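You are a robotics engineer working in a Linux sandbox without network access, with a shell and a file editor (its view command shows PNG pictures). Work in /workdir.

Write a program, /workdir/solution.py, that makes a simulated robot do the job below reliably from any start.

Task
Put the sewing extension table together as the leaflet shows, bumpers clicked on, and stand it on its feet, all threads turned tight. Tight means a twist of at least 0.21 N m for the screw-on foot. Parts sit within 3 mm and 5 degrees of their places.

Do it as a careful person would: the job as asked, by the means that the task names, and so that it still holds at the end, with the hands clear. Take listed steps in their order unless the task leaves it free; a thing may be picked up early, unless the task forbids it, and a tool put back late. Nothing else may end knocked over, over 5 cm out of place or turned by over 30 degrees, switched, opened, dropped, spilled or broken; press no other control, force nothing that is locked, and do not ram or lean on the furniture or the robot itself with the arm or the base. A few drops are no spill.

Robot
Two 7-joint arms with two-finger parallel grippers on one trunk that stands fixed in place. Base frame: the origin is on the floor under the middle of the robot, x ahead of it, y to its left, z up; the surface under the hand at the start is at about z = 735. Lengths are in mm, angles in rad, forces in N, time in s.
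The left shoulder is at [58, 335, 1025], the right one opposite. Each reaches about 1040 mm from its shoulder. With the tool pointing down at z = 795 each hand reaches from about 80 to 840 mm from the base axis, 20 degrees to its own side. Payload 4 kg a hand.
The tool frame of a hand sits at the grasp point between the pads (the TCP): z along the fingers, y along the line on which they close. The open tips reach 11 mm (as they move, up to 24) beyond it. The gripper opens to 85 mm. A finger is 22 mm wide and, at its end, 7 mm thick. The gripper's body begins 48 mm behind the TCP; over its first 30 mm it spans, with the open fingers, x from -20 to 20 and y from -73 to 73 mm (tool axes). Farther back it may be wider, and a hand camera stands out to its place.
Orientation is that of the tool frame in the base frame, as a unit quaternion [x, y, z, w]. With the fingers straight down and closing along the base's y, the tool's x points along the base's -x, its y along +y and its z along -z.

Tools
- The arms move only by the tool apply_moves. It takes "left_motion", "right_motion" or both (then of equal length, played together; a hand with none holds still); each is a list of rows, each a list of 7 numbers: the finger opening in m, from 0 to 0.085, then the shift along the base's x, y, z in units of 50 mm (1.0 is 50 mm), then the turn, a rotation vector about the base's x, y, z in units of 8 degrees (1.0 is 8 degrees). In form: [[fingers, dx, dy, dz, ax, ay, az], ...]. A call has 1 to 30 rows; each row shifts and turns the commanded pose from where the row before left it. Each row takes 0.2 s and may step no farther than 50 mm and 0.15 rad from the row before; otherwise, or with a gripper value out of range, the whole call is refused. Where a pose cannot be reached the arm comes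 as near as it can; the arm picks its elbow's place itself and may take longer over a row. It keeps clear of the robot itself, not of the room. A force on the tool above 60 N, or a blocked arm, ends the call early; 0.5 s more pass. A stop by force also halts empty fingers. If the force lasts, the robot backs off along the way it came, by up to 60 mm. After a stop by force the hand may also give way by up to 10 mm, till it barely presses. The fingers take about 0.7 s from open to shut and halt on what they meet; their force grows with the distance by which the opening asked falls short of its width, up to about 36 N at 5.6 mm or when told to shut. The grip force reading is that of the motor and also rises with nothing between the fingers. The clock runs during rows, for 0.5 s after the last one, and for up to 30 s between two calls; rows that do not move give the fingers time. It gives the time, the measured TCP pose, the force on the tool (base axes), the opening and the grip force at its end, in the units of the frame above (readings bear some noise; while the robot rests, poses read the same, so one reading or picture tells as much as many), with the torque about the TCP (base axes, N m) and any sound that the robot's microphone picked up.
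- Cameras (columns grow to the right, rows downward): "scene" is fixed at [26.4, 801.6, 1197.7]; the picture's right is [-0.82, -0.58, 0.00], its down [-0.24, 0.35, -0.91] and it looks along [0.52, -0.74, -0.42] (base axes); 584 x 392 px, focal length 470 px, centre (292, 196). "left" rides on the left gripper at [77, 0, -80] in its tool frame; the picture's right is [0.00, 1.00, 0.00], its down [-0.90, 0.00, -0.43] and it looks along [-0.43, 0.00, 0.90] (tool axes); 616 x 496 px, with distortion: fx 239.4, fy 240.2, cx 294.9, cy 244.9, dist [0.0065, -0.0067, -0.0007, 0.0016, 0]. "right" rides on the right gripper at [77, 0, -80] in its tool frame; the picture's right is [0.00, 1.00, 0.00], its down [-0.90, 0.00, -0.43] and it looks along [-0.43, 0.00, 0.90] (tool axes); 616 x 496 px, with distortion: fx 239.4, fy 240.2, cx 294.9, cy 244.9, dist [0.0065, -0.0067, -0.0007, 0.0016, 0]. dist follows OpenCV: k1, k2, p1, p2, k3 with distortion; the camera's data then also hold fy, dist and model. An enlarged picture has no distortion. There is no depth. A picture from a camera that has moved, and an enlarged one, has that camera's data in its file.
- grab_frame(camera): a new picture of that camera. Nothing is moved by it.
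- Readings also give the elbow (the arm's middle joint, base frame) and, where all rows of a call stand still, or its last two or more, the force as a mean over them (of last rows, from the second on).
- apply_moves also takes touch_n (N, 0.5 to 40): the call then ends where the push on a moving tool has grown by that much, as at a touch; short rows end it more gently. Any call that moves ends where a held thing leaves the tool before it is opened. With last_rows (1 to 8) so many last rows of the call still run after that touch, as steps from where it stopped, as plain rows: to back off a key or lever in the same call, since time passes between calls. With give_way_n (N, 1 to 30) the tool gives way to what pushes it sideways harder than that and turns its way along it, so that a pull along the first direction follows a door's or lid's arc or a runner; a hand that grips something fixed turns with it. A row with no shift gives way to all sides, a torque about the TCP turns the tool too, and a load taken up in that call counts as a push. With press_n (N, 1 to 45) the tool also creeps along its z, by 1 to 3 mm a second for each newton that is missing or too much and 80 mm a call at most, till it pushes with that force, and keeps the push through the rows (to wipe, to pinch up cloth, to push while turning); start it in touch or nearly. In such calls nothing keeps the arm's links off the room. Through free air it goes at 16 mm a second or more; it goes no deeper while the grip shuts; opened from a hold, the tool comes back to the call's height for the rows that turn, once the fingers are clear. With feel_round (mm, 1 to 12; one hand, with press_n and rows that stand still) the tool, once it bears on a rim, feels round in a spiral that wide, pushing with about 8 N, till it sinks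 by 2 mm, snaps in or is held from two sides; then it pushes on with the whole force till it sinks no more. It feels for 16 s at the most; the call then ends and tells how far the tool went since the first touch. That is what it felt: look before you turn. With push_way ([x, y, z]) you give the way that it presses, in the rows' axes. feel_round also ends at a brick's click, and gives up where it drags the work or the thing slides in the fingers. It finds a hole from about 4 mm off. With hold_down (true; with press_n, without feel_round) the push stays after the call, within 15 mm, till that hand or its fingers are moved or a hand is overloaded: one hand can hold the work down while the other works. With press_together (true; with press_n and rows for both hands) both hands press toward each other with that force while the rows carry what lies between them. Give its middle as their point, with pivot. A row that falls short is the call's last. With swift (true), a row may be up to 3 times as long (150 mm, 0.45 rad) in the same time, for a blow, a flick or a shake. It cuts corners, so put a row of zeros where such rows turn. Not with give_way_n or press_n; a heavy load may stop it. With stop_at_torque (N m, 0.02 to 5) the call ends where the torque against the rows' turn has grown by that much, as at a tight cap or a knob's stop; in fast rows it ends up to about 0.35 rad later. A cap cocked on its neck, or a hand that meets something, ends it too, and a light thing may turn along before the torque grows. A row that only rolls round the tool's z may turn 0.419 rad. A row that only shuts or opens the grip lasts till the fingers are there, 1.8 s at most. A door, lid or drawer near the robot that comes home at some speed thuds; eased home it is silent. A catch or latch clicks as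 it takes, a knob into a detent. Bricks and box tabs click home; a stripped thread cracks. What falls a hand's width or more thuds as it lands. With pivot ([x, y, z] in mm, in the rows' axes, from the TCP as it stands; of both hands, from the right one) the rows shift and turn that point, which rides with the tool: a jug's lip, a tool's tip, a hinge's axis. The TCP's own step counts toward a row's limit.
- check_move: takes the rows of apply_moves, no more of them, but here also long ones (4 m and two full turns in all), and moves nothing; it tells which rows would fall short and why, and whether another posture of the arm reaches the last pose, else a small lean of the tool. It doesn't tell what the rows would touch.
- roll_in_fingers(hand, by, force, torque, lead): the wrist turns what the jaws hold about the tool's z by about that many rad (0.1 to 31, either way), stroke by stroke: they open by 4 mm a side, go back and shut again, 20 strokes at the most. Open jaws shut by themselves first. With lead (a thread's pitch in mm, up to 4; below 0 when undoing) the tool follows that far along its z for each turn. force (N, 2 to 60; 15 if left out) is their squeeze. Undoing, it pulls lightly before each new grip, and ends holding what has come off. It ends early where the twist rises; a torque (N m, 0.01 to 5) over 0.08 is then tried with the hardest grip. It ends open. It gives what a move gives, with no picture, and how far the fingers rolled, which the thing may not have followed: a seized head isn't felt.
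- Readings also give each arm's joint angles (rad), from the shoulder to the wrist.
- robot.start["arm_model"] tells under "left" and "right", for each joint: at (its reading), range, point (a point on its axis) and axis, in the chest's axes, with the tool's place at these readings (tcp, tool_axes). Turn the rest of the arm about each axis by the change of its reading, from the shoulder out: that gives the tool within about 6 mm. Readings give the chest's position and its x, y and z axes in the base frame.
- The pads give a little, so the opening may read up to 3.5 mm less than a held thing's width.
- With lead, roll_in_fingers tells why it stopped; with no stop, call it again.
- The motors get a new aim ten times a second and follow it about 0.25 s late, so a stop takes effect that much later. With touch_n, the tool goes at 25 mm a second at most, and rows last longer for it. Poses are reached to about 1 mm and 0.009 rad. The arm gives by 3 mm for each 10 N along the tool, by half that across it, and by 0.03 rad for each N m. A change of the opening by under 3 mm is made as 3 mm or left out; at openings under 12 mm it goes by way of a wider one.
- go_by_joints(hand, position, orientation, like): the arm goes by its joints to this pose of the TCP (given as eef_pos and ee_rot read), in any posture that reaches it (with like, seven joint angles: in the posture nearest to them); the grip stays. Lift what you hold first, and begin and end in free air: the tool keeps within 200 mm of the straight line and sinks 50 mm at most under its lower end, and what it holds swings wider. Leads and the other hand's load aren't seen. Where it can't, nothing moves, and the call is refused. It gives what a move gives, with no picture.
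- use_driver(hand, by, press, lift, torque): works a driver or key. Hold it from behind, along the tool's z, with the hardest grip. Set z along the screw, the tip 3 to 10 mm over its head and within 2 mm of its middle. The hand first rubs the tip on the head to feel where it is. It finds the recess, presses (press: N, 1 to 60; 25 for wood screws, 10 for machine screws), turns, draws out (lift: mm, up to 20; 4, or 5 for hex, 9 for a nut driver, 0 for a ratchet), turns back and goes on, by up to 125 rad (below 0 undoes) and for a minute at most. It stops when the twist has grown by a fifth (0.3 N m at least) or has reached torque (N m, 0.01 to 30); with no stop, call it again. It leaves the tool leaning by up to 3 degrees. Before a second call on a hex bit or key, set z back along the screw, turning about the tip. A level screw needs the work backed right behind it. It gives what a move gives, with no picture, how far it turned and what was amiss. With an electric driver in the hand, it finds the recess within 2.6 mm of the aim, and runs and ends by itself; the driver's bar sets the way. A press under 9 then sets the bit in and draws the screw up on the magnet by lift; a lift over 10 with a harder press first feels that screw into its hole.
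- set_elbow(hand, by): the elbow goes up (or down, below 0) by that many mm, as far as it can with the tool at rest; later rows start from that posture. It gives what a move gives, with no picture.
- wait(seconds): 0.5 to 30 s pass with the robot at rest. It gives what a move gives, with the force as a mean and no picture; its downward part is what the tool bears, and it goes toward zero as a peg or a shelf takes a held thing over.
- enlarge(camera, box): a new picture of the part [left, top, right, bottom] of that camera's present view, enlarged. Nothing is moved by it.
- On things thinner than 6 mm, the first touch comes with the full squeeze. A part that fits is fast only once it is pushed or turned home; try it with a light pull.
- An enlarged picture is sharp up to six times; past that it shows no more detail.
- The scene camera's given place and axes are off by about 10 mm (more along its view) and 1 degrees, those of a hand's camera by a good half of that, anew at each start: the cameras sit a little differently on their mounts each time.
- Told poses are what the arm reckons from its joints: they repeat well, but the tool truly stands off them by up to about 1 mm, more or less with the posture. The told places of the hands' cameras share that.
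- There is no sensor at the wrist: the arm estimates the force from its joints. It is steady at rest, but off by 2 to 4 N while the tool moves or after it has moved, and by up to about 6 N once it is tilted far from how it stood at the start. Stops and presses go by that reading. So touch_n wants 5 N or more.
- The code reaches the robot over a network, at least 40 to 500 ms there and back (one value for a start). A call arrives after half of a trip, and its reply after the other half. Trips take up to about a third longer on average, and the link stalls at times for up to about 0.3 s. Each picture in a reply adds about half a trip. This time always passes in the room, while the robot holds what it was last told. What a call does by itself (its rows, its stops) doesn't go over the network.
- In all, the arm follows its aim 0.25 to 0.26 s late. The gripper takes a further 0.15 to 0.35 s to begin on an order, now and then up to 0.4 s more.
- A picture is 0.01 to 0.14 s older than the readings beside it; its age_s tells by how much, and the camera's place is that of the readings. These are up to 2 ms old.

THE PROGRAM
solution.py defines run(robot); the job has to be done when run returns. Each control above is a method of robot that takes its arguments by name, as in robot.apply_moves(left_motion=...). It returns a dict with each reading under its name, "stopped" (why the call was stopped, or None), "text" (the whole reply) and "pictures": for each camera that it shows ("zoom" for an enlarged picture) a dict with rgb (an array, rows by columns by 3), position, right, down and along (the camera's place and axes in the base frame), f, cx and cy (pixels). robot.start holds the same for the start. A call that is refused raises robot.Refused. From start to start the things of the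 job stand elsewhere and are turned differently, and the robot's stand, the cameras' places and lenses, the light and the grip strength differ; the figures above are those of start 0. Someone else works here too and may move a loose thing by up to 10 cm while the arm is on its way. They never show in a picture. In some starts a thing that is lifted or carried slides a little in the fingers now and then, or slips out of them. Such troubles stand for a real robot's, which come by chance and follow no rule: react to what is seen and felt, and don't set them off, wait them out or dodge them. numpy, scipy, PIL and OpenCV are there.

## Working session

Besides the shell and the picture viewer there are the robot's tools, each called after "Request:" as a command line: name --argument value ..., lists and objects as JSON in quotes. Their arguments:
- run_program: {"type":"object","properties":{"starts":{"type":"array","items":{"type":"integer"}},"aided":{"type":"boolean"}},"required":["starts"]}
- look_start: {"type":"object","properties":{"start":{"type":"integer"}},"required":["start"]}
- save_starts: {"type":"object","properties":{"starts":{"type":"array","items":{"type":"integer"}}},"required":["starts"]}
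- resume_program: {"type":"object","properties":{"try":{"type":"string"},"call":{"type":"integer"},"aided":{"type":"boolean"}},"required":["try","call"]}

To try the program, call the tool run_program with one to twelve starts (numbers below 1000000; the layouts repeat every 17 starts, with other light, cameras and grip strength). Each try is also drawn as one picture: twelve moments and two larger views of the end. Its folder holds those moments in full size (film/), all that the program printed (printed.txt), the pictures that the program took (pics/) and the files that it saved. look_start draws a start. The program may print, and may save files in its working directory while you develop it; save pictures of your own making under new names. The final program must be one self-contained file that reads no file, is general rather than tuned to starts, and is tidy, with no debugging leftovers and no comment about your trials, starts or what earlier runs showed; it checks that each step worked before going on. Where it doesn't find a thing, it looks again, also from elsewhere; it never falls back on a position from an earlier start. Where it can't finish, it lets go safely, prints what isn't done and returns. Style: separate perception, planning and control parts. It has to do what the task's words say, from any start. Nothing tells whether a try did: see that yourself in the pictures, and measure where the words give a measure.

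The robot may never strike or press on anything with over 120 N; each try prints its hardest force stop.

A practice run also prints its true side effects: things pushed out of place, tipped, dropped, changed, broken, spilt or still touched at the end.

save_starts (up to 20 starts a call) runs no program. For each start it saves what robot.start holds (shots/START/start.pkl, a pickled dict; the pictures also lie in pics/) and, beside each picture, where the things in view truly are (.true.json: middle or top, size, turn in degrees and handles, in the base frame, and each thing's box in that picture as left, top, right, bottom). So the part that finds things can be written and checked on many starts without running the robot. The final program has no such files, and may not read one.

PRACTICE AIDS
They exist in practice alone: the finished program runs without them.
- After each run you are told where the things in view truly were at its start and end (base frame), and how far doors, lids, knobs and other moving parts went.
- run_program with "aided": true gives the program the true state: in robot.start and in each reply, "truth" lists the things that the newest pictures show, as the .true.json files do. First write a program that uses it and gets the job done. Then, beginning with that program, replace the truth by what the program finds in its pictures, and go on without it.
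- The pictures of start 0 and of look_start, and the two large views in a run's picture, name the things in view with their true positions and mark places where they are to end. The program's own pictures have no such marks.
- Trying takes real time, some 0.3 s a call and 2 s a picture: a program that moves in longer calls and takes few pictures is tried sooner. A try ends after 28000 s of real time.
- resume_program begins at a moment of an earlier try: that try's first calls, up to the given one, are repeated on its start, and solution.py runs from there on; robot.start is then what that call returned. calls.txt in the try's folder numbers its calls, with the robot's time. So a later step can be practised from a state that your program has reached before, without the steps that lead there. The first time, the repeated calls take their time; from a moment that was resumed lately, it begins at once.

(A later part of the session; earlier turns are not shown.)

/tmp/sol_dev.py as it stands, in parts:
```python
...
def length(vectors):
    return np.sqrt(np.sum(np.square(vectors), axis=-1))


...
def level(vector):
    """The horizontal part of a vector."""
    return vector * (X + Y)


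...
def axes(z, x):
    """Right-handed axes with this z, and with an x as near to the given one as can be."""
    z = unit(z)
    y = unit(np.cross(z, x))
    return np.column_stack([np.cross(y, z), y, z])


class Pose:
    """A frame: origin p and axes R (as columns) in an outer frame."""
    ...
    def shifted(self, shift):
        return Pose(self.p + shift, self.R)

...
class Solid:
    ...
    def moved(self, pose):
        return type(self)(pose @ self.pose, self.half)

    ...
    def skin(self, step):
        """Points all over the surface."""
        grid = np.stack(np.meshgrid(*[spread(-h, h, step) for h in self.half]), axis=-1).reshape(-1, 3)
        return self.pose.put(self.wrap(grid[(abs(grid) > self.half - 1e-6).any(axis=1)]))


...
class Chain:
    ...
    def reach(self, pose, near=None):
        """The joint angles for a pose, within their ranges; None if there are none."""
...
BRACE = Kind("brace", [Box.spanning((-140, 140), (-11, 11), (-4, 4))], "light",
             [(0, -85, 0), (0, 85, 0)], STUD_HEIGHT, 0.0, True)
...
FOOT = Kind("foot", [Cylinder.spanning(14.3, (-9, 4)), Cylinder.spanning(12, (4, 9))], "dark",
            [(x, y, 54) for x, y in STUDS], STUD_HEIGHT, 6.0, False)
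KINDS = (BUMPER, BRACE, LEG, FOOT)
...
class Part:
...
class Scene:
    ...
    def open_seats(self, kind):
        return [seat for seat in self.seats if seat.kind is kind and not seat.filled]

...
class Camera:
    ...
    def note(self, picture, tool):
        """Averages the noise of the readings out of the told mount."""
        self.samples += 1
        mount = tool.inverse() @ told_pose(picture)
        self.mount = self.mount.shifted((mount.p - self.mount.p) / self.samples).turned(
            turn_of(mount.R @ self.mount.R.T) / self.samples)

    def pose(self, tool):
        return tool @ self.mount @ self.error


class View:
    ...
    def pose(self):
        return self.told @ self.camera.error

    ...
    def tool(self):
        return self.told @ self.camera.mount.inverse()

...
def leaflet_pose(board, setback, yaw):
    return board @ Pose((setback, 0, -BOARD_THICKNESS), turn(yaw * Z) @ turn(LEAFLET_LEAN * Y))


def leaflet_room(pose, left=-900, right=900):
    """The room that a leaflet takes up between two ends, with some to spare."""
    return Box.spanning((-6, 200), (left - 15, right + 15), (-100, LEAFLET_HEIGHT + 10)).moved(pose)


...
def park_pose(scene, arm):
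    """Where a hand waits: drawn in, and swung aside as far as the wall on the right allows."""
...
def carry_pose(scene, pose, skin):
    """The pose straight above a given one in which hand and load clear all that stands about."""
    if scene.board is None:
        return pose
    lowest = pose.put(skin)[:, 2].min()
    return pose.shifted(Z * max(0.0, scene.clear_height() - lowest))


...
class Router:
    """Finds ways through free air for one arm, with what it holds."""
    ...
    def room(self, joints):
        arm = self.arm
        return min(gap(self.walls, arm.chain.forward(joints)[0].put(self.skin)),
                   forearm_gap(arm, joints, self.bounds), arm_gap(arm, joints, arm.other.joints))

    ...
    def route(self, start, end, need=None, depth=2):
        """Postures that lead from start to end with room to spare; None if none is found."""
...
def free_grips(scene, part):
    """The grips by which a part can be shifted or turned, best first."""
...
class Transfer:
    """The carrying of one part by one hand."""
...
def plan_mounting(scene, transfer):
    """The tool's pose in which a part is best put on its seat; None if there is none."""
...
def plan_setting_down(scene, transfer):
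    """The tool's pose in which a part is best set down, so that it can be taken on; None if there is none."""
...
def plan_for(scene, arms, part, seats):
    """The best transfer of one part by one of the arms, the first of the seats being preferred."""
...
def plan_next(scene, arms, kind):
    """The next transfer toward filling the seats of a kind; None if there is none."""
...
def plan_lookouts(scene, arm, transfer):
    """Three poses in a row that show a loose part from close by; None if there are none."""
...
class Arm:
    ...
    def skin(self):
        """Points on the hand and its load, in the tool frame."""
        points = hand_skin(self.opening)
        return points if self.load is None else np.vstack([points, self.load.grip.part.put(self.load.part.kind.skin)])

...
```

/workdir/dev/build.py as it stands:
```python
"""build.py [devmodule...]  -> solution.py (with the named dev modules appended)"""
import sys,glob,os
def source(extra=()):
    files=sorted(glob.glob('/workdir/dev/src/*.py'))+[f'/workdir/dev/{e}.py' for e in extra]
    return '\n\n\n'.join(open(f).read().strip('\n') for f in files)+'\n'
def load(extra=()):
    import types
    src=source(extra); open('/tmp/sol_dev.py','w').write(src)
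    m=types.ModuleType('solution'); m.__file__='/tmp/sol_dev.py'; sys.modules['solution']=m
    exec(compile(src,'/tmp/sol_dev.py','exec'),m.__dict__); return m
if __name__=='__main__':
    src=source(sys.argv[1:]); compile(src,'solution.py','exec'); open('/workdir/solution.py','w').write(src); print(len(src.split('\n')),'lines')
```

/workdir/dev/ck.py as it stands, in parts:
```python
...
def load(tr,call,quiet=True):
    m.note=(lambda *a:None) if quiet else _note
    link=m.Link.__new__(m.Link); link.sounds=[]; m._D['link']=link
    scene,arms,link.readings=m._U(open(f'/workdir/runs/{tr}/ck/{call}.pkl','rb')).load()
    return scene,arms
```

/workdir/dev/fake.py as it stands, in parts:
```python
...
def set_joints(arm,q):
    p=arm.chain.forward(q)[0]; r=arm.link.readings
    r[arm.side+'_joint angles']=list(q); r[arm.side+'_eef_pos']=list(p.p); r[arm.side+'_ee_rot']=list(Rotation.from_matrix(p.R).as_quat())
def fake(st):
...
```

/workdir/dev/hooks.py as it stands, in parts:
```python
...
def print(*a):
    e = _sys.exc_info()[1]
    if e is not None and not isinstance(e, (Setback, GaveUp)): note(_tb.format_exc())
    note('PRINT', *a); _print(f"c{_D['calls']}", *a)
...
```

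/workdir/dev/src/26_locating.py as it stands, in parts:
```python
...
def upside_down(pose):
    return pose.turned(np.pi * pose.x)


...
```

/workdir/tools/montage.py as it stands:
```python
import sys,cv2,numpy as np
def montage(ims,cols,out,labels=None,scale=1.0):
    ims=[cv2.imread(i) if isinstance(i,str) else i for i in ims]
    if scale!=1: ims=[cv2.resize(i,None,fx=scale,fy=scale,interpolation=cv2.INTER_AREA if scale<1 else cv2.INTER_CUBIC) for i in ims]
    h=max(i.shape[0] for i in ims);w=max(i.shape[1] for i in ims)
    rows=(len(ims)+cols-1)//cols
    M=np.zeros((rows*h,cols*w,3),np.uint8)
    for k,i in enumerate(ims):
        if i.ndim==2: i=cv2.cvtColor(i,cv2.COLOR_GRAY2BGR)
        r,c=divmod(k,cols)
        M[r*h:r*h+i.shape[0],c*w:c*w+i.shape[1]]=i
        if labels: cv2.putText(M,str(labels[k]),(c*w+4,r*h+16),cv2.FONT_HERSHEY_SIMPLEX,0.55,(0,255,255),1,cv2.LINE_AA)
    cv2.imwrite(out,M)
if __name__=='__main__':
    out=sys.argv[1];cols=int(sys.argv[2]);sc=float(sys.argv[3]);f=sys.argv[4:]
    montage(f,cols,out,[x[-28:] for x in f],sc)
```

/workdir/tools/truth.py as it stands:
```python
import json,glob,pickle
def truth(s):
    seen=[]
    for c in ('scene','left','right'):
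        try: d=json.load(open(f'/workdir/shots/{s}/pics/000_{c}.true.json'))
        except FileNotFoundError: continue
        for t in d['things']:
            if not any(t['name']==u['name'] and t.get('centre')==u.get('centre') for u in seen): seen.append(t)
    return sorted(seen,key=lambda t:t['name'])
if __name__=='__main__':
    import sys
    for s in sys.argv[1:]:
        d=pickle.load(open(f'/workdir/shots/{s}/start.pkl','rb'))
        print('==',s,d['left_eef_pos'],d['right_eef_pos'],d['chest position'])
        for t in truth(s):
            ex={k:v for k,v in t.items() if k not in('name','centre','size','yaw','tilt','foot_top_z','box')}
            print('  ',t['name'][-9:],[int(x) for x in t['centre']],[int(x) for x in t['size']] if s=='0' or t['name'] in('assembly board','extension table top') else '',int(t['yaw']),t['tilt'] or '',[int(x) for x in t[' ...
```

View /workdir/runs/035_start415/film.png

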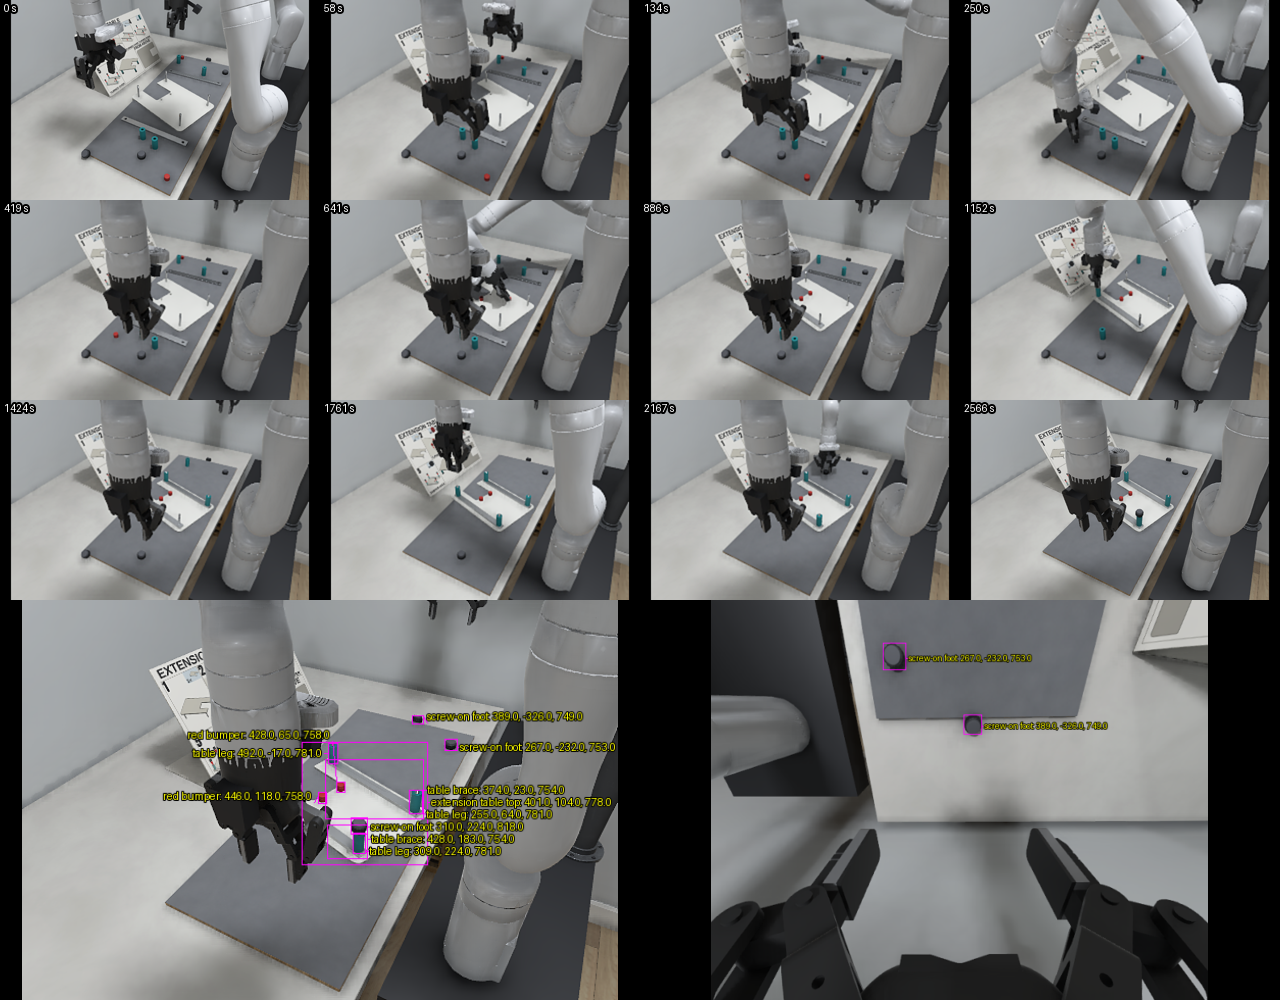

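```bash
cd /workdir; cat runs/035_start415/calls.txt | awk '{print $1,$2,$4}' | sed -n 760,1000p | grep -v "go_by\|grab_fr" | paste - - - - - - ; ls runs/035_start415/pics | sort -n | awk -F_ '$1>=735 && $1<=760' | tr '\n' ' '; cat runs/035_start415/pics/745_*.json; echo; cat runs/035_start416/calls.txt | grep -n wait
```

```text
780 1595.5 wait	781 1597.0 apply_moves	782 1603.8 wait	783 1605.2 apply_moves	784 1612.1 wait	785 1613.6 apply_moves
812 1671.9 wait	813 1678.7 wait	814 1685.5 wait	841 1740.2 wait	842 1746.7 wait	843 1753.3 wait
870 1807.8 wait	871 1814.3 wait	872 1820.8 wait	899 1879.2 wait	900 1885.8 wait	901 1892.1 wait
915 1916.7 wait	916 1918.5 apply_moves	944 1973.5 apply_moves	946 1976.9 enlarge	947 1978.9 apply_moves	948 1979.3 enlarge
949 1981.0 apply_moves	950 1981.4 enlarge	952 1997.9 apply_moves	954 2000.9 apply_moves	955 2001.4 enlarge	956 2004.2 apply_moves
959 2019.9 apply_moves	960 2021.4 apply_moves	961 2023.3 apply_moves	963 2033.5 enlarge	964 2035.3 apply_moves	965 2035.7 enlarge
966 2038.0 apply_moves	967 2038.3 enlarge	969 2050.1 apply_moves	971 2052.4 apply_moves	972 2052.8 enlarge	973 2054.8 apply_moves
979 2079.1 apply_moves	980 2081.2 apply_moves	981 2083.0 apply_moves	983 2088.9 enlarge	984 2090.7 apply_moves	985 2091.0 enlarge
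986 2093.2 apply_moves	987 2093.7 enlarge	988 2096.1 apply_moves	989 2101.2 apply_moves	991 2104.1 apply_moves	992 2104.4 enlarge
993 2106.7 apply_moves	995 2117.2 enlarge	997 2120.4 apply_moves	999 2122.2 apply_moves		
736_left.json 736_left.png 738_left.json 738_left.png 740_left.json 740_left.png 742_left.json 742_left.png 744_left.json 744_left.png 747_right.json 747_right.png 749_right.json 749_right.png 751_right.json 751_right.png 753_right.json 753_right.png 755_right.json 755_right.png 757_right.json 757_right.png 
237:237 476.3 s wait
397:397 722.1 s wait
399:399 725.8 s wait
447:447 817.0 s wait
606:606 1097.3 s waitcat: 'runs/035_start415/pics/745_*.json': No such file or directory
```

```bash
cd /workdir; cat > /tmp/rt.py <<'EOF'
import sys; sys.path.insert(0,'/workdir/dev')
from fake import *
G=plan_next.__globals__; real=G['forearm_gap']
for st in (7,8):
  for wide in (0,1):
    scene,arms=fake(st)
    if wide: scene.leaflet=leaflet_room(leaflet_pose(scene.board,205,0))
    for s in scene.seats:
        if s.kind is not FOOT: s.filled=True
    scene.loose=[p for p in scene.loose if p.kind is FOOT]
    T=plan_next(scene,arms,FOOT); a=T.arm
    print(st,wide,a.side,T.part.pose.p,T.part.pose.z,T.direct,T.grip.tool.p,T.grip.tool.z,T.grip.tool.x)
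    scene.loose.remove(T.part); a.load=T; a.link.readings[a.side+'_opening']=T.grip.width
    q=a.chain.reach(carry_pose(scene,T.grip.tool,a.skin())); set_joints(a,q)
    P=plan_mounting(scene,T) if T.direct else plan_setting_down(scene,T)
    g=a.chain.reach(carry_pose(scene,P,a.skin()))
    print(q,g)
    for f in (lambda *a:1e9,real):
        G['forearm_gap']=f; R=Router(scene,a); t=time.time(); r=R.route(q,g)
        print(r and len(r),np.round([R.room(j) for j in np.linspace(q,g,12)]),time.time()-t)
EOF
timeout 500 python3 /tmp/rt.py
```

```text
7 0 left [531.   494.   750.34] [-0.01  0.54  0.84] False [530.9  500.   768.41] [ 0. -0. -1.] [ 0.02 -1.   -0.  ]
[-0.35  0.61  0.    1.56 -0.    0.97  1.9 ] [0.14 0.62 0.   1.78 0.71 0.98 0.93]
1 [30. 30. 30. 30. 30. 30. 30. 30. 30. 30. 30. 30.] 0.06617546081542969
1 [30. 30. 30. 30. 30. 30. 30. 30. 30. 30. 30. 30.] 0.07679414749145508
7 1 left [531.   494.   750.34] [-0.01  0.54  0.84] False [530.9  500.   768.41] [ 0. -0. -1.] [ 0.02 -1.   -0.  ]
[-0.35  0.61  0.    1.56 -0.    0.97  1.9 ] [0.44 0.6  0.   1.82 0.59 1.08 0.74]
1 [30. 30. 30. 30. 30. 30. 30. 30. 30. 30. 30. 30.] 0.08388495445251465
1 [30. 30. 30. 30. 30. 30. 30. 30. 30. 30. 30. 30.] 0.1030433177947998
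8 0 left [513. 532. 744.] [0. 0. 1.] True [513.   532.   760.67] [ 0.  0. -1.] [-0.26 -0.97  0.  ]
[-0.42  0.61  0.    1.59 -0.    0.94  2.25] [ 0.36  0.75 -0.    1.32 -0.    1.07 -2.72]
1 [30. 30. 30. 30. 30. 30. 30. 30. 30. 30. 30. 30.] 0.1224508285522461
1 [30. 30. 30. 30. 30. 30. 30. 30. 30. 30. 30. 30.] 0.14537596702575684
8 1 left [513. 532. 744.] [0. 0. 1.] True [513.   532.   760.67] [ 0.  0. -1.] [-0.71 -0.71  0.  ]
[-0.42  0.61  0.    1.59 -0.    0.94  2.78] [ 0.63  0.33  0.    2.1  -0.    0.71 -2.72]
1 [30. 30. 30. 30. 30. 30. 30. 30. 30. 30. 30. 30.] 0.15381789207458496
1 [30. 30. 30. 30. 30. 30. 30. 30. 30. 30. 30. 30.] 0.17577862739562988
```

```bash
cd /workdir; for n in 736 738 740 742 744; do cat runs/035_start415/pics/${n}_left.json | tr -d '\n ' | cut -c1-420; echo; done; ls runs/035_start415/pics | sort -n | awk -F_ '$1>=744 && $1<=930' | grep left.png | tr '\n' ' '; ls runs/035_start415/film; python3 - <<'EOF'
import sys; sys.path.insert(0,'/workdir/tools')
from montage import montage
import cv2,glob
d='/workdir/runs/035_start415/'
fs=[d+f'pics/{n}_left.png' for n in (736,740,742,744)]+sorted(glob.glob(d+'film/*'))[9:10]
montage([cv2.resize(cv2.imread(f),(616,496)) for f in fs],3,'/workdir/view/v.png',[f[-16:] for f in fs],0.8)
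EOF
```

```text
{"position":[443.8,424.5,1062.6],"right":[-1.0,0.0001,0.0016],"down":[0.001,0.7935,0.6085],"along":[-0.0013,0.6085,-0.7935],"f":239.4,"cx":294.9,"cy":244.9,"fy":240.2,"dist":[0.0065,-0.0067,-0.0007,0.0016,0],"model":"radial","age_s":0.031}

{"position":[443.4,238.9,1080.0],"right":[-1.0,-0.0015,0.0021],"down":[-0.0004,0.9007,0.4344],"along":[-0.0025,0.4344,-0.9007],"f":239.4,"cx":294.9,"cy":244.9,"fy":240.2,"dist":[0.0065,-0.0067,-0.0007,0.0016,0],"model":"radial","age_s":0.055}

{"position":[293.4,238.4,1080.2],"right":[-1.0,-0.0015,0.002],"down":[-0.0004,0.9007,0.4347],"along":[-0.0025,0.4347,-0.9006],"f":239.4,"cx":294.9,"cy":244.9,"fy":240.2,"dist":[0.0065,-0.0067,-0.0007,0.0016,0],"model":"radial","age_s":0.026}

{"position":[293.8,38.5,1079.8],"right":[-1.0,-0.0014,0.0024],"down":[-0.0003,0.9005,0.4349],"along":[-0.0027,0.4349,-0.9005],"f":239.4,"cx":294.9,"cy":244.9,"fy":240.2,"dist":[0.0065,-0.0067,-0.0007,0.0016,0],"model":"radial","age_s":0.054}

{"position":[443.6,39.2,1080.1],"right":[-1.0,-0.0016,0.0018],"down":[-0.0006,0.9006,0.4347],"along":[-0.0023,0.4347,-0.9006],"f":239.4,"cx":294.9,"cy":244.9,"fy":240.2,"dist":[0.0065,-0.0067,-0.0007,0.0016,0],"model":"radial","age_s":0.045}

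744_left.png 799_left.png 811_left.png 813_left.png 815_left.png 817_left.png 819_left.png 821_left.png 844_left.png 846_left.png 848_left.png 850_left.png 852_left.png 854_left.png 874_left.png 876_left.png 878_left.png 880_left.png 882_left.png 884_left.png 903_left.png 905_left.png 908_left.png 910_left.png 912_left.png 914_left.png 00_0s.png
01_58s.png
02_134s.png
03_250s.png
04_419s.png
05_641s.png
06_886s.png
07_1152s.png
08_1424s.png
09_1761s.png
10_2167s.png
11_2566s.png
```

View /workdir/view/v.png

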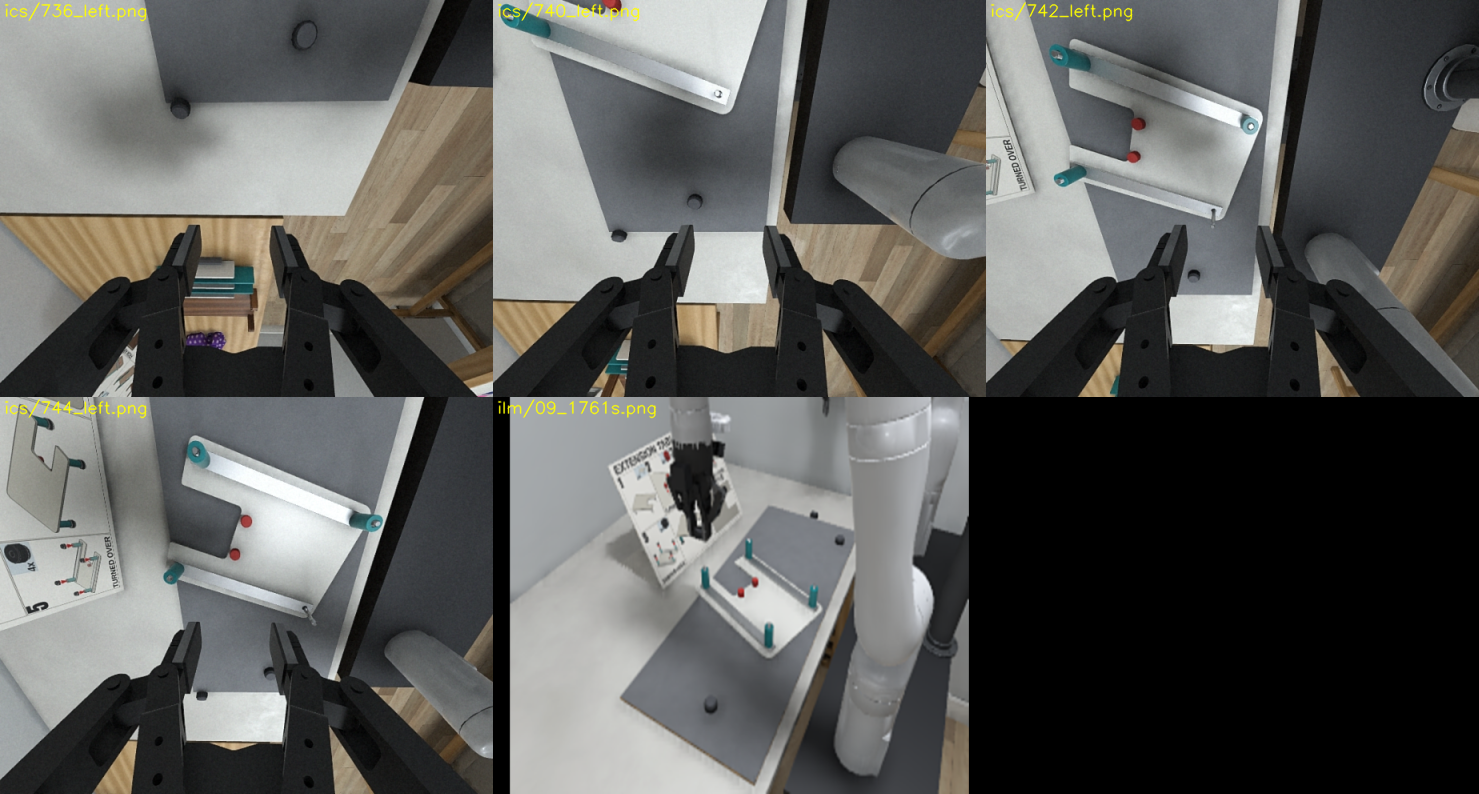

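```bash
cd /workdir; python3 - <<'EOF'
import glob,json,os
fs=sorted(glob.glob('runs/035_start415/pics/*.json'),key=lambda f:int(os.path.basename(f).split('_')[0]))
for f in fs:
    n=int(os.path.basename(f).split('_')[0])
    if 778<=n<=815 or 925<=n<=1000:
        j=json.load(open(f)); print(os.path.basename(f),j['position'],[round(x,2) for x in j['right']],[round(x,2) for x in j['along']])
EOF
```

```text
778_right.json [253.7, 170.3, 937.8] [-0.71, 0.71, -0.0] [0.31, 0.3, -0.9]
779_zoom.json [253.7, 170.3, 937.7] [-0.71, 0.71, -0.0] [0.31, 0.3, -0.9]
785_right.json [252.7, 170.5, 947.9] [-0.71, 0.71, -0.0] [0.31, 0.3, -0.9]
786_zoom.json [252.6, 170.4, 947.6] [-0.71, 0.71, -0.0] [0.31, 0.3, -0.9]
791_zoom.json [453.7, 436.8, 951.7] [-0.97, 0.26, 0.0] [0.11, 0.42, -0.9]
793_zoom.json [568.3, 406.7, 951.8] [-0.96, 0.26, -0.0] [0.12, 0.42, -0.9]
795_zoom.json [512.2, 420.0, 951.7] [-0.97, 0.26, 0.0] [0.11, 0.42, -0.9]
799_left.json [530.6, 509.9, 871.8] [-1.0, 0.0, 0.0] [-0.0, -0.33, -0.94]
801_zoom.json [530.6, 510.0, 872.1] [-1.0, 0.0, 0.0] [-0.0, -0.33, -0.94]
811_left.json [288.4, 376.8, 1062.1] [-1.0, 0.0, 0.0] [0.0, 0.61, -0.79]
813_left.json [438.3, 377.1, 1061.9] [-1.0, 0.0, 0.0] [0.0, 0.61, -0.79]
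815_left.json [438.2, 192.7, 1080.4] [-1.0, -0.0, -0.0] [0.0, 0.43, -0.9]
925_right.json [309.7, 136.0, 1079.6] [1.0, -0.0, -0.0] [-0.0, -0.43, -0.9]
927_right.json [460.3, 136.3, 1078.7] [1.0, -0.0, -0.0] [-0.0, -0.43, -0.9]
933_left.json [306.3, 423.7, 1062.5] [-1.0, 0.0, -0.0] [0.0, 0.61, -0.79]
935_left.json [456.5, 423.6, 1062.4] [-1.0, 0.0, -0.0] [0.0, 0.61, -0.79]
937_left.json [457.3, 239.0, 1080.5] [-1.0, 0.0, 0.0] [-0.0, 0.43, -0.9]
939_left.json [307.3, 239.2, 1080.1] [-1.0, 0.0, 0.0] [-0.0, 0.43, -0.9]
941_left.json [307.4, 38.7, 1080.2] [-1.0, 0.0, -0.0] [0.0, 0.43, -0.9]
943_left.json [458.1, 38.6, 1079.7] [-1.0, 0.0, 0.0] [-0.0, 0.43, -0.9]
946_right.json [306.8, -202.1, 1062.1] [1.0, -0.0, 0.0] [-0.0, -0.61, -0.8]
948_right.json [456.5, -202.3, 1062.1] [1.0, -0.0, -0.0] [-0.0, -0.6, -0.8]
950_right.json [456.3, -17.8, 1079.8] [1.0, -0.0, 0.0] [0.0, -0.43, -0.9]
953_right.json [306.5, -16.8, 1079.0] [1.0, -0.0, 0.0] [0.0, -0.43, -0.9]
955_right.json [306.9, 182.9, 1078.9] [1.0, -0.0, 0.0] [0.0, -0.43, -0.9]
957_right.json [455.7, 182.5, 1079.5] [1.0, -0.0, 0.0] [0.0, -0.43, -0.9]
963_left.json [278.7, 386.6, 1061.9] [-1.0, -0.0, -0.0] [0.0, 0.61, -0.79]
965_left.json [427.3, 387.3, 1062.4] [-1.0, -0.0, -0.0] [-0.0, 0.61, -0.79]
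967_left.json [427.4, 202.3, 1080.4] [-1.0, 0.0, 0.0] [0.0, 0.43, -0.9]
969_left.json [277.0, 202.1, 1080.3] [-1.0, 0.0, 0.0] [0.0, 0.43, -0.9]
971_left.json [277.1, 2.3, 1080.0] [-1.0, 0.0, 0.0] [0.0, 0.43, -0.9]
973_left.json [427.4, 2.6, 1080.5] [-1.0, 0.0, 0.0] [0.0, 0.43, -0.9]
979_left.json [324.0, 394.9, 1062.5] [-1.0, -0.0, 0.0] [-0.0, 0.61, -0.79]
981_left.json [473.8, 394.6, 1063.0] [-1.0, -0.0, 0.0] [-0.0, 0.61, -0.79]
983_left.json [474.6, 209.9, 1079.7] [-1.0, -0.0, -0.0] [0.0, 0.43, -0.9]
985_left.json [323.9, 210.1, 1080.3] [-1.0, -0.0, -0.0] [0.0, 0.43, -0.9]
987_left.json [323.8, 10.3, 1080.2] [-1.0, 0.0, -0.0] [0.0, 0.43, -0.9]
989_left.json [473.2, 8.8, 1080.0] [-1.0, 0.0, -0.0] [0.0, 0.43, -0.9]
992_right.json [322.7, -231.6, 1062.3] [1.0, -0.0, 0.0] [0.0, -0.6, -0.8]
994_right.json [473.0, -231.8, 1061.7] [1.0, -0.0, 0.0] [0.0, -0.6, -0.8]
996_right.json [473.2, -47.1, 1079.3] [1.0, 0.0, 0.0] [0.0, -0.43, -0.9]
999_right.json [323.3, -45.9, 1079.1] [1.0, 0.0, 0.0] [0.0, -0.43, -0.9]
```

```bash
cd /workdir; cat > /tmp/rt.py <<'EOF'
import sys; sys.path.insert(0,'/workdir/dev')
from fake import *
G=plan_next.__globals__; real=G['forearm_gap']
st=7
for wide in (0,1):
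    scene,arms=fake(st); a=arms[0]; park=a.joints
    if wide: scene.leaflet=leaflet_room(leaflet_pose(scene.board,205,0))
    for s in scene.seats:
        if s.kind is not FOOT: s.filled=True
    scene.loose=[p for p in scene.loose if p.kind is FOOT]
    part=[p for p in scene.loose if p.pose.p[1]>480][0]
    scene.loose.remove(part)
    for flip in (0,1):
      if flip: part.pose=upside_down(part.pose)
      gs=[g for g in free_grips(scene,part) if g.tool.z@(0,-.7,-.7)>.97 and abs(g.tool.y[0]+1)<.05 and g.slack==8]
      for g in gs:
       for rec in arms:
        T=Transfer(a,part,g,scene.open_seats(FOOT)[0],False,rec)
        a.load=T; a.link.readings[a.side+'_opening']=T.grip.width
        q=a.chain.reach(carry_pose(scene,T.grip.tool,a.skin())); set_joints(a,q)
        P=plan_setting_down(scene,T)
        if P is None: print('none'); continue
        goal=a.chain.reach(carry_pose(scene,P,a.skin()))
        print(wide,flip,g.tool.z,g.turns_left,g.up,rec.side,'->',P.p,P.z,q,goal)
        for f in (lambda *a:1e9,real):
          for q0 in (q,park):
            G['forearm_gap']=f; R=Router(scene,a); r=R.route(q0,goal)
            if r is None: print('   FAIL',f is real,np.round([R.room(j) for j in np.linspace(q0,goal,12)]))
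EOF
timeout 560 python3 /tmp/rt.py
```

```text
0 0 [ 0.01 -0.62 -0.79] 0 [0. 0. 1.] left -> [505.67 433.16 770.03] [-0.04 -0.08 -1.  ] [-0.66  0.88  0.    1.25 -0.52  1.46  2.39] [-0.27  0.58  0.    1.66 -0.08  0.97  2.39]
0 0 [ 0.01 -0.62 -0.79] 0 [0. 0. 1.] right -> [ 413.39 -139.61  770.03] [-0.09 -0.   -1.  ] [-0.66  0.88  0.    1.25 -0.52  1.46  2.39] [ 0.89  0.84  0.    1.13 -0.07  1.23  2.26]
0 0 [ 0.01 -0.71 -0.71] 0 [0. 0. 1.] left -> [506.75 435.1  770.94] [-0.1  -0.18 -0.98] [-0.7   0.96  0.    1.18 -0.58  1.57  2.43] [-0.33  0.64  0.    1.56 -0.16  1.1   2.49]
0 0 [ 0.01 -0.71 -0.71] 0 [0. 0. 1.] right -> [ 415.6  -139.57  770.94] [-0.21 -0.   -0.98] [-0.7   0.96  0.    1.18 -0.58  1.57  2.43] [ 0.84  0.91  0.    1.   -0.16  1.37  2.33]
0 0 [ 0.01 -0.79 -0.62] 0 [0. 0. 1.] left -> [507.13 435.79 771.58] [-0.16 -0.28 -0.95] [-0.73  1.03  0.    1.11 -0.64  1.67  2.45] [-0.37  0.7   0.    1.46 -0.22  1.24  2.55]
0 0 [ 0.01 -0.79 -0.62] 0 [0. 0. 1.] right -> [ 416.39 -139.56  771.58] [-0.33 -0.01 -0.95] [-0.73  1.03  0.    1.11 -0.64  1.67  2.45] [ 0.8   0.99  0.    0.86 -0.24  1.53  2.37]
0 1 [ 0.01 -0.62 -0.79] 2 [-0. -0. -1.] left -> [508.62 438.47 770.5 ] [-0.04 -0.08 -1.  ] [-0.67  0.89  0.    1.24 -0.52  1.46  2.4 ] [-0.28  0.58  0.    1.65 -0.07  0.97  2.4 ]
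0 1 [ 0.01 -0.62 -0.79] 2 [-0. -0. -1.] right -> [ 419.45 -139.5   770.5 ] [-0.09 -0.   -1.  ] [-0.67  0.89  0.    1.24 -0.52  1.46  2.4 ] [ 0.88  0.85  0.    1.11 -0.07  1.24  2.27]
0 1 [ 0.01 -0.71 -0.71] 2 [-0. -0. -1.] left -> [508.98 439.13 770.99] [-0.1  -0.18 -0.98] [-0.7   0.97  0.    1.17 -0.58  1.57  2.43] [-0.33  0.64  0.    1.55 -0.16  1.11  2.49]
0 1 [ 0.01 -0.71 -0.71] 2 [-0. -0. -1.] right -> [ 420.21 -139.49  770.99] [-0.21 -0.   -0.98] [-0.7   0.97  0.    1.17 -0.58  1.57  2.43] [ 0.83  0.92  0.    0.98 -0.16  1.38  2.33]
0 1 [ 0.01 -0.79 -0.62] 2 [-0. -0. -1.] left -> [508.66 438.55 771.55] [-0.16 -0.28 -0.95] [-0.73  1.04  0.    1.1  -0.64  1.67  2.45] [-0.38  0.71  0.    1.45 -0.22  1.25  2.55]
0 1 [ 0.01 -0.79 -0.62] 2 [-0. -0. -1.] right -> [ 419.55 -139.5   771.55] [-0.33 -0.01 -0.95] [-0.73  1.04  0.    1.1  -0.64  1.67  2.45] [ 0.79  1.    0.    0.84 -0.24  1.53  2.37]
1 0 [ 0.01 -0.62 -0.79] 0 [0. 0. 1.] left -> [457.86 307.31 770.03] [-0.04 -0.08 -1.  ] [-0.66  0.88  0.    1.25 -0.52  1.46  2.39] [-0.01  0.46  0.    1.89 -0.1   0.84  2.15]
1 0 [ 0.01 -0.62 -0.79] 0 [0. 0. 1.] right -> [ 413.39 -139.61  770.03] [-0.09 -0.   -1.  ] [-0.66  0.88  0.    1.25 -0.52  1.46  2.39] [ 0.89  0.84  0.    1.13 -0.07  1.23  2.26]
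1 0 [ 0.01 -0.71 -0.71] 0 [0. 0. 1.] left -> [458.94 309.25 770.94] [-0.1  -0.18 -0.98] [-0.7   0.96  0.    1.18 -0.58  1.57  2.43] [-0.09  0.5   0.    1.82 -0.21  0.95  2.3 ]
1 0 [ 0.01 -0.71 -0.71] 0 [0. 0. 1.] right -> [ 415.6  -139.57  770.94] [-0.21 -0.   -0.98] [-0.7   0.96  0.    1.18 -0.58  1.57  2.43] [ 0.84  0.91  0.    1.   -0.16  1.37  2.33]
1 0 [ 0.01 -0.79 -0.62] 0 [0. 0. 1.] left -> [459.32 309.93 771.58] [-0.16 -0.28 -0.95] [-0.73  1.03  0.    1.11 -0.64  1.67  2.45] [-0.15  0.56  0.    1.76 -0.3   1.05  2.41]
1 0 [ 0.01 -0.79 -0.62] 0 [0. 0. 1.] right -> [ 416.39 -139.56  771.58] [-0.33 -0.01 -0.95] [-0.73  1.03  0.    1.11 -0.64  1.67  2.45] [ 0.8   0.99  0.    0.86 -0.24  1.53  2.37]
1 1 [ 0.01 -0.62 -0.79] 2 [-0. -0. -1.] left -> [461.37 312.06 770.5 ] [-0.07 -0.04 -1.  ] [-0.67  0.89  0.    1.24 -0.52  1.46  2.4 ] [ 0.01  0.48  0.    1.84 -0.06  0.9   2.63]
1 1 [ 0.01 -0.62 -0.79] 2 [-0. -0. -1.] right -> [ 419.45 -139.5   770.5 ] [-0.09 -0.   -1.  ] [-0.67  0.89  0.    1.24 -0.52  1.46  2.4 ] [ 0.88  0.85  0.    1.11 -0.07  1.24  2.27]
1 1 [ 0.01 -0.71 -0.71] 2 [-0. -0. -1.] left -> [461.17 313.28 770.99] [-0.1  -0.18 -0.98] [-0.7   0.97  0.    1.17 -0.58  1.57  2.43] [-0.09  0.51  0.    1.81 -0.21  0.95  2.31]
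1 1 [ 0.01 -0.71 -0.71] 2 [-0. -0. -1.] right -> [ 420.21 -139.49  770.99] [-0.21 -0.   -0.98] [-0.7   0.97  0.    1.17 -0.58  1.57  2.43] [ 0.83  0.92  0.    0.98 -0.16  1.38  2.33]
1 1 [ 0.01 -0.79 -0.62] 2 [-0. -0. -1.] left -> [460.85 312.7  771.55] [-0.16 -0.28 -0.95] [-0.73  1.04  0.    1.1  -0.64  1.67  2.45] [-0.16  0.56  0.    1.75 -0.3   1.06  2.41]
1 1 [ 0.01 -0.79 -0.62] 2 [-0. -0. -1.] right -> [ 419.55 -139.5   771.55] [-0.33 -0.01 -0.95] [-0.73  1.04  0.    1.1  -0.64  1.67  2.45] [ 0.79  1.    0.    0.84 -0.24  1.53  2.37]
```

```bash
cd /workdir; grep -c "calibrated" runs/*/printed.txt | grep -v ":0"; grep -c "cannot reach there" runs/*/printed.txt | grep -v ":0"; diff <(cat dev/src_033/*.py) <(cat dev/src/*.py); for d in runs/*; do s=${d##*start}; l=$((s%17)); if [ $l = 7 -o $l = 8 ]; then echo $d $l $(grep -c . $d/printed.txt); fi; done
```

```text
runs/035_start416/printed.txt:2
runs/030_start303/printed.txt:1
runs/035_start413/printed.txt:1
1023c1023,1024
<     return fit.pose @ attitude if fit.match > 0.6 and fit.count > 25 and fit.doubt < 0.8 else None
---
>     least_match = 0.6 if abs(guess.z[2]) > 0.9 else 0.45    # on its side, the top's edges are faint
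>     return fit.pose @ attitude if fit.match > least_match and fit.count > 25 and fit.doubt < 0.8 else None
1185a1187,1191
> def forearm_gap(arm, joints, solids):
>     """The room between solids and an arm, from its elbow to its wrist's end."""
>     return gap(solids, arm.chain.bones(joints)[20:], 200) - ARM_RADIUS
> 
> 
1192d1197
<         self.walls = [TRUNK]
1194c1199,1200
<             self.walls.append(Box.spanning((150, 1500), (-1500, 1500), (0, BENCH_HEIGHT + 190)))
---
>             self.bounds = [Box.spanning((150, 1500), (-1500, 1500), (0, BENCH_HEIGHT + 190))]
>             self.walls = [TRUNK] + self.bounds
1196c1202,1203
<             self.walls += scene.keep_off() + scene.surfaces() + scene.things()
---
>             self.bounds = scene.keep_off()
>             self.walls = [TRUNK] + self.bounds + scene.surfaces() + scene.things()
1199,1200c1206,1208
<         tool = self.arm.chain.forward(joints)[0]
<         return min(gap(self.walls, tool.put(self.skin)), arm_gap(self.arm, joints, self.arm.other.joints))
---
>         arm = self.arm
>         return min(gap(self.walls, arm.chain.forward(joints)[0].put(self.skin)),
>                    forearm_gap(arm, joints, self.bounds), arm_gap(arm, joints, arm.other.joints))
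1391c1399,1400
<         self.things, self.surfaces = scene.things(but) + scene.keep_off() + [TRUNK], scene.surfaces()
---
>         self.bounds, self.surfaces = scene.keep_off(), scene.surfaces()
>         self.things = scene.things(but) + self.bounds + [TRUNK]
1395c1404
<         """The joint angles above a pose, if the arm can go down to it without nearing the other one."""
---
>         """The joint angles above a pose, if the arm can go down to it with room to spare."""
1401c1410,1412
<         return high if min(arm_gap(self.arm, joints, self.other_joints) for joints in (low, high)) > 15 else None
---
>         room = min(min(arm_gap(self.arm, joints, self.other_joints) - 10, forearm_gap(self.arm, joints, self.bounds))
>                    for joints in (low, high))
>         return high if room > 5 else None
1847c1858
<         bones, hand = arm.chain.bones(joints)[20:], tool.put(skin)
---
>         hand = tool.put(skin)
1849c1860
<                    gap(walls[:-1] + scene.ground() + placed(TOP_SOLIDS, top), bones, 200) - ARM_RADIUS)
---
>                    forearm_gap(arm, joints, walls[:-1] + scene.ground() + placed(TOP_SOLIDS, top)))
runs/021_start41 7 1
runs/021_start42 8 4
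runs/027_start211 7 1
runs/027_start212 8 3
runs/031_start313 7 16
runs/031_start314 8 13
runs/035_start415 7 33
runs/035_start416 8 8
```

View /workdir/runs/035_start416/film.png

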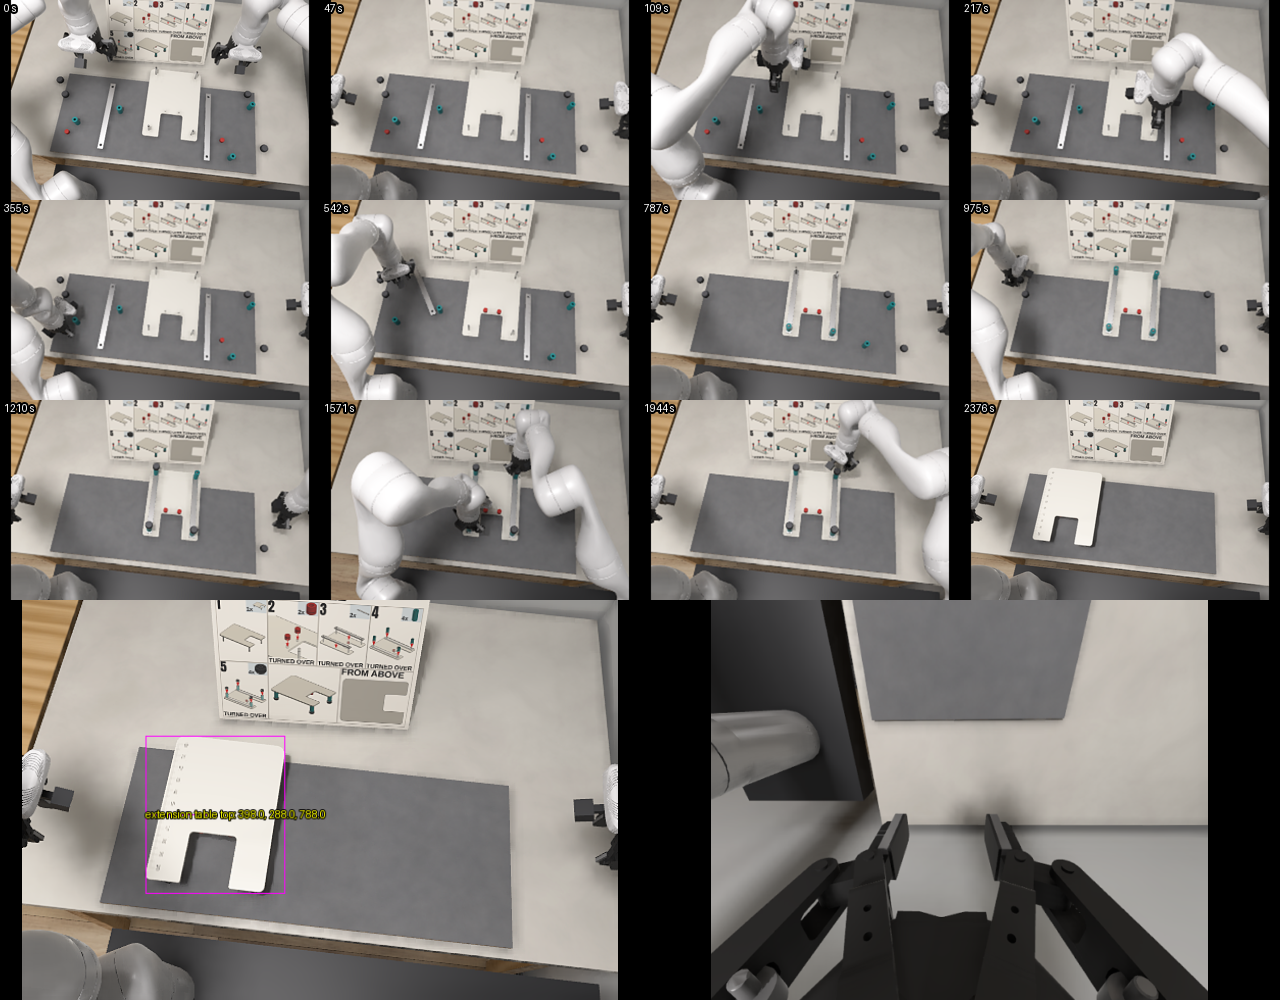

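```bash
cd /workdir; cat > dev/stop.py <<'EOF'
# ---- development: save the state at failed routes, and stop early
class _Stop(BaseException): pass
_travel = travel
def travel(scene, arm, pose):
    try: return _travel(scene, arm, pose)
    except Setback as e:
        if 'no free way' in str(e) or 'cannot reach' in str(e):
            _D['nf'] = _D.get('nf', 0) + 1
            _P(open(f"route{_D['nf']}.pkl", 'wb')).dump((scene, (arm, arm.other, pose), {k: v for k, v in _D["link"].readings.items() if k != "pictures"}))
            note('ROUTE FAIL', e, _D['nf'], arm.joints, pose, _sys._getframe(2).f_code.co_name)
            if _D['nf'] >= 2 and _sys._getframe(1).f_code.co_name != 'tour': raise _Stop()
        raise
def screw_home(*a): raise _Stop()
_run2 = run
def run(robot):
    try: _run2(robot)
    except _Stop: print('stopped early')
EOF
python3 dev/build.py hooks stop
cat > /tmp/fuzz.py <<'EOF'
import sys; sys.path.insert(0,'/workdir/dev')
from fake import *
G=plan_next.__globals__; real=G['forearm_gap']
def chk(scene,a,pose,tag,out):
    g=a.chain.reach(pose)
    if g is None: out.append(f'<{tag} unreachable>'); return
    res=[]
    for f in (lambda *a:1e9,real):
        G['forearm_gap']=f; res.append(Router(scene,a).route(a.joints,g) is not None)
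    if not all(res): out.append(f'<{tag} {a.side} old {res[0]} new {res[1]} {a.pose.p.round()}->{pose.p.round()} {np.round([Router(scene,a).room(j) for j in np.linspace(a.joints,g,10)])}>')
    set_joints(a,g)
def pk(scene,a,out): chk(scene,a,park_pose(scene,a),'park',out) if length(a.pose.p-park_pose(scene,a).p)>20 else None
for seed in eval(sys.argv[1]):
    st=eval(sys.argv[2]); rng=np.random.default_rng(seed)
    scene,arms=fake(st); out=[]
    scene.leaflet=scene.leaflet.moved(Pose((rng.normal()*10,rng.normal()*15,0)))
    for p in scene.loose: p.pose=p.pose.shifted(level(rng.normal(size=3))*2)
    for kind in KINDS:
        for n in range(10):
            if not scene.open_seats(kind): break
            T=plan_next(scene,arms,kind)
            if T is None: out.append('NOPLAN'); break
            a=T.arm; pk(scene,a.other,out); a.link.readings[a.side+'_opening']=T.grip.opening
            L=plan_lookouts(scene,a,T)
            if L: chk(scene,a,L[0],'look',out); set_joints(a,a.chain.reach(L[-1]))
            T=plan_for(scene,arms,T.part,[T.seat]+[s for s in scene.open_seats(kind) if s is not T.seat]) or T
            a=T.arm; pk(scene,a.other,out)
            chk(scene,a,carry_pose(scene,T.grip.tool,a.skin()),'pick',out)
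            scene.loose.remove(T.part); a.load=T; a.link.readings[a.side+'_opening']=T.grip.width
            set_joints(a,a.chain.reach(carry_pose(scene,T.grip.tool,a.skin())) if a.chain.reach(carry_pose(scene,T.grip.tool,a.skin())) is not None else a.joints)
            P=plan_mounting(scene,T) if T.direct else plan_setting_down(scene,T)
            if P is None: out.append('NOGOAL'); a.load=None; break
            chk(scene,a,carry_pose(scene,P,a.skin()),kind.name+('mount' if T.direct else 'down'),out); a.load=None
            if T.direct: T.seat.filled=True
            else:
                new=P@T.grip.part
                if kind is BRACE: new=Pose(new.p,axes(Z,new.x))
                if kind.reversible and new.z[2]<-.5: new=upside_down(new)
                scene.loose.append(Part(kind,new))
    print(seed,st,' '.join(out),flush=True)
EOF
timeout 300 python3 /tmp/fuzz.py "range(0,24)" "7+seed%2" > /tmp/fa.txt 2>&1 &
timeout 300 python3 /tmp/fuzz.py "range(0,34)" "seed%17" > /tmp/fb.txt 2>&1; wait; cut -c1-420 /tmp/fa.txt /tmp/fb.txt
```

```text
2927 lines
0 7 <look left old False new False [493. -18. 874.]->[ 225. -255.  872.] [30. 30. 30. 30. 30. 30. 13.  2.  8. 16.]>
1 8 
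2 7 <look left old False new False [493. -18. 874.]->[ 225. -256.  872.] [30. 30. 30. 30. 30. 30. 13.  1.  8. 16.]>
3 8 
4 7 
5 8 <legmount left old False new False [ 259. -201.  891.]->[585. 128. 891.] [ 8.  1. 19. 30. 30. 30. 30. 30. 30. 30.]>
6 7 
0 0 
1 1 
2 2 
3 3 
4 4 
5 5 
6 6 
7 7 <look left old False new False [ 282.  517. 1020.]->[ 212. -250.  872.] [30. 30. 30. 30. 30. 30. 30. 30. 12. 25.]>
8 8 
```

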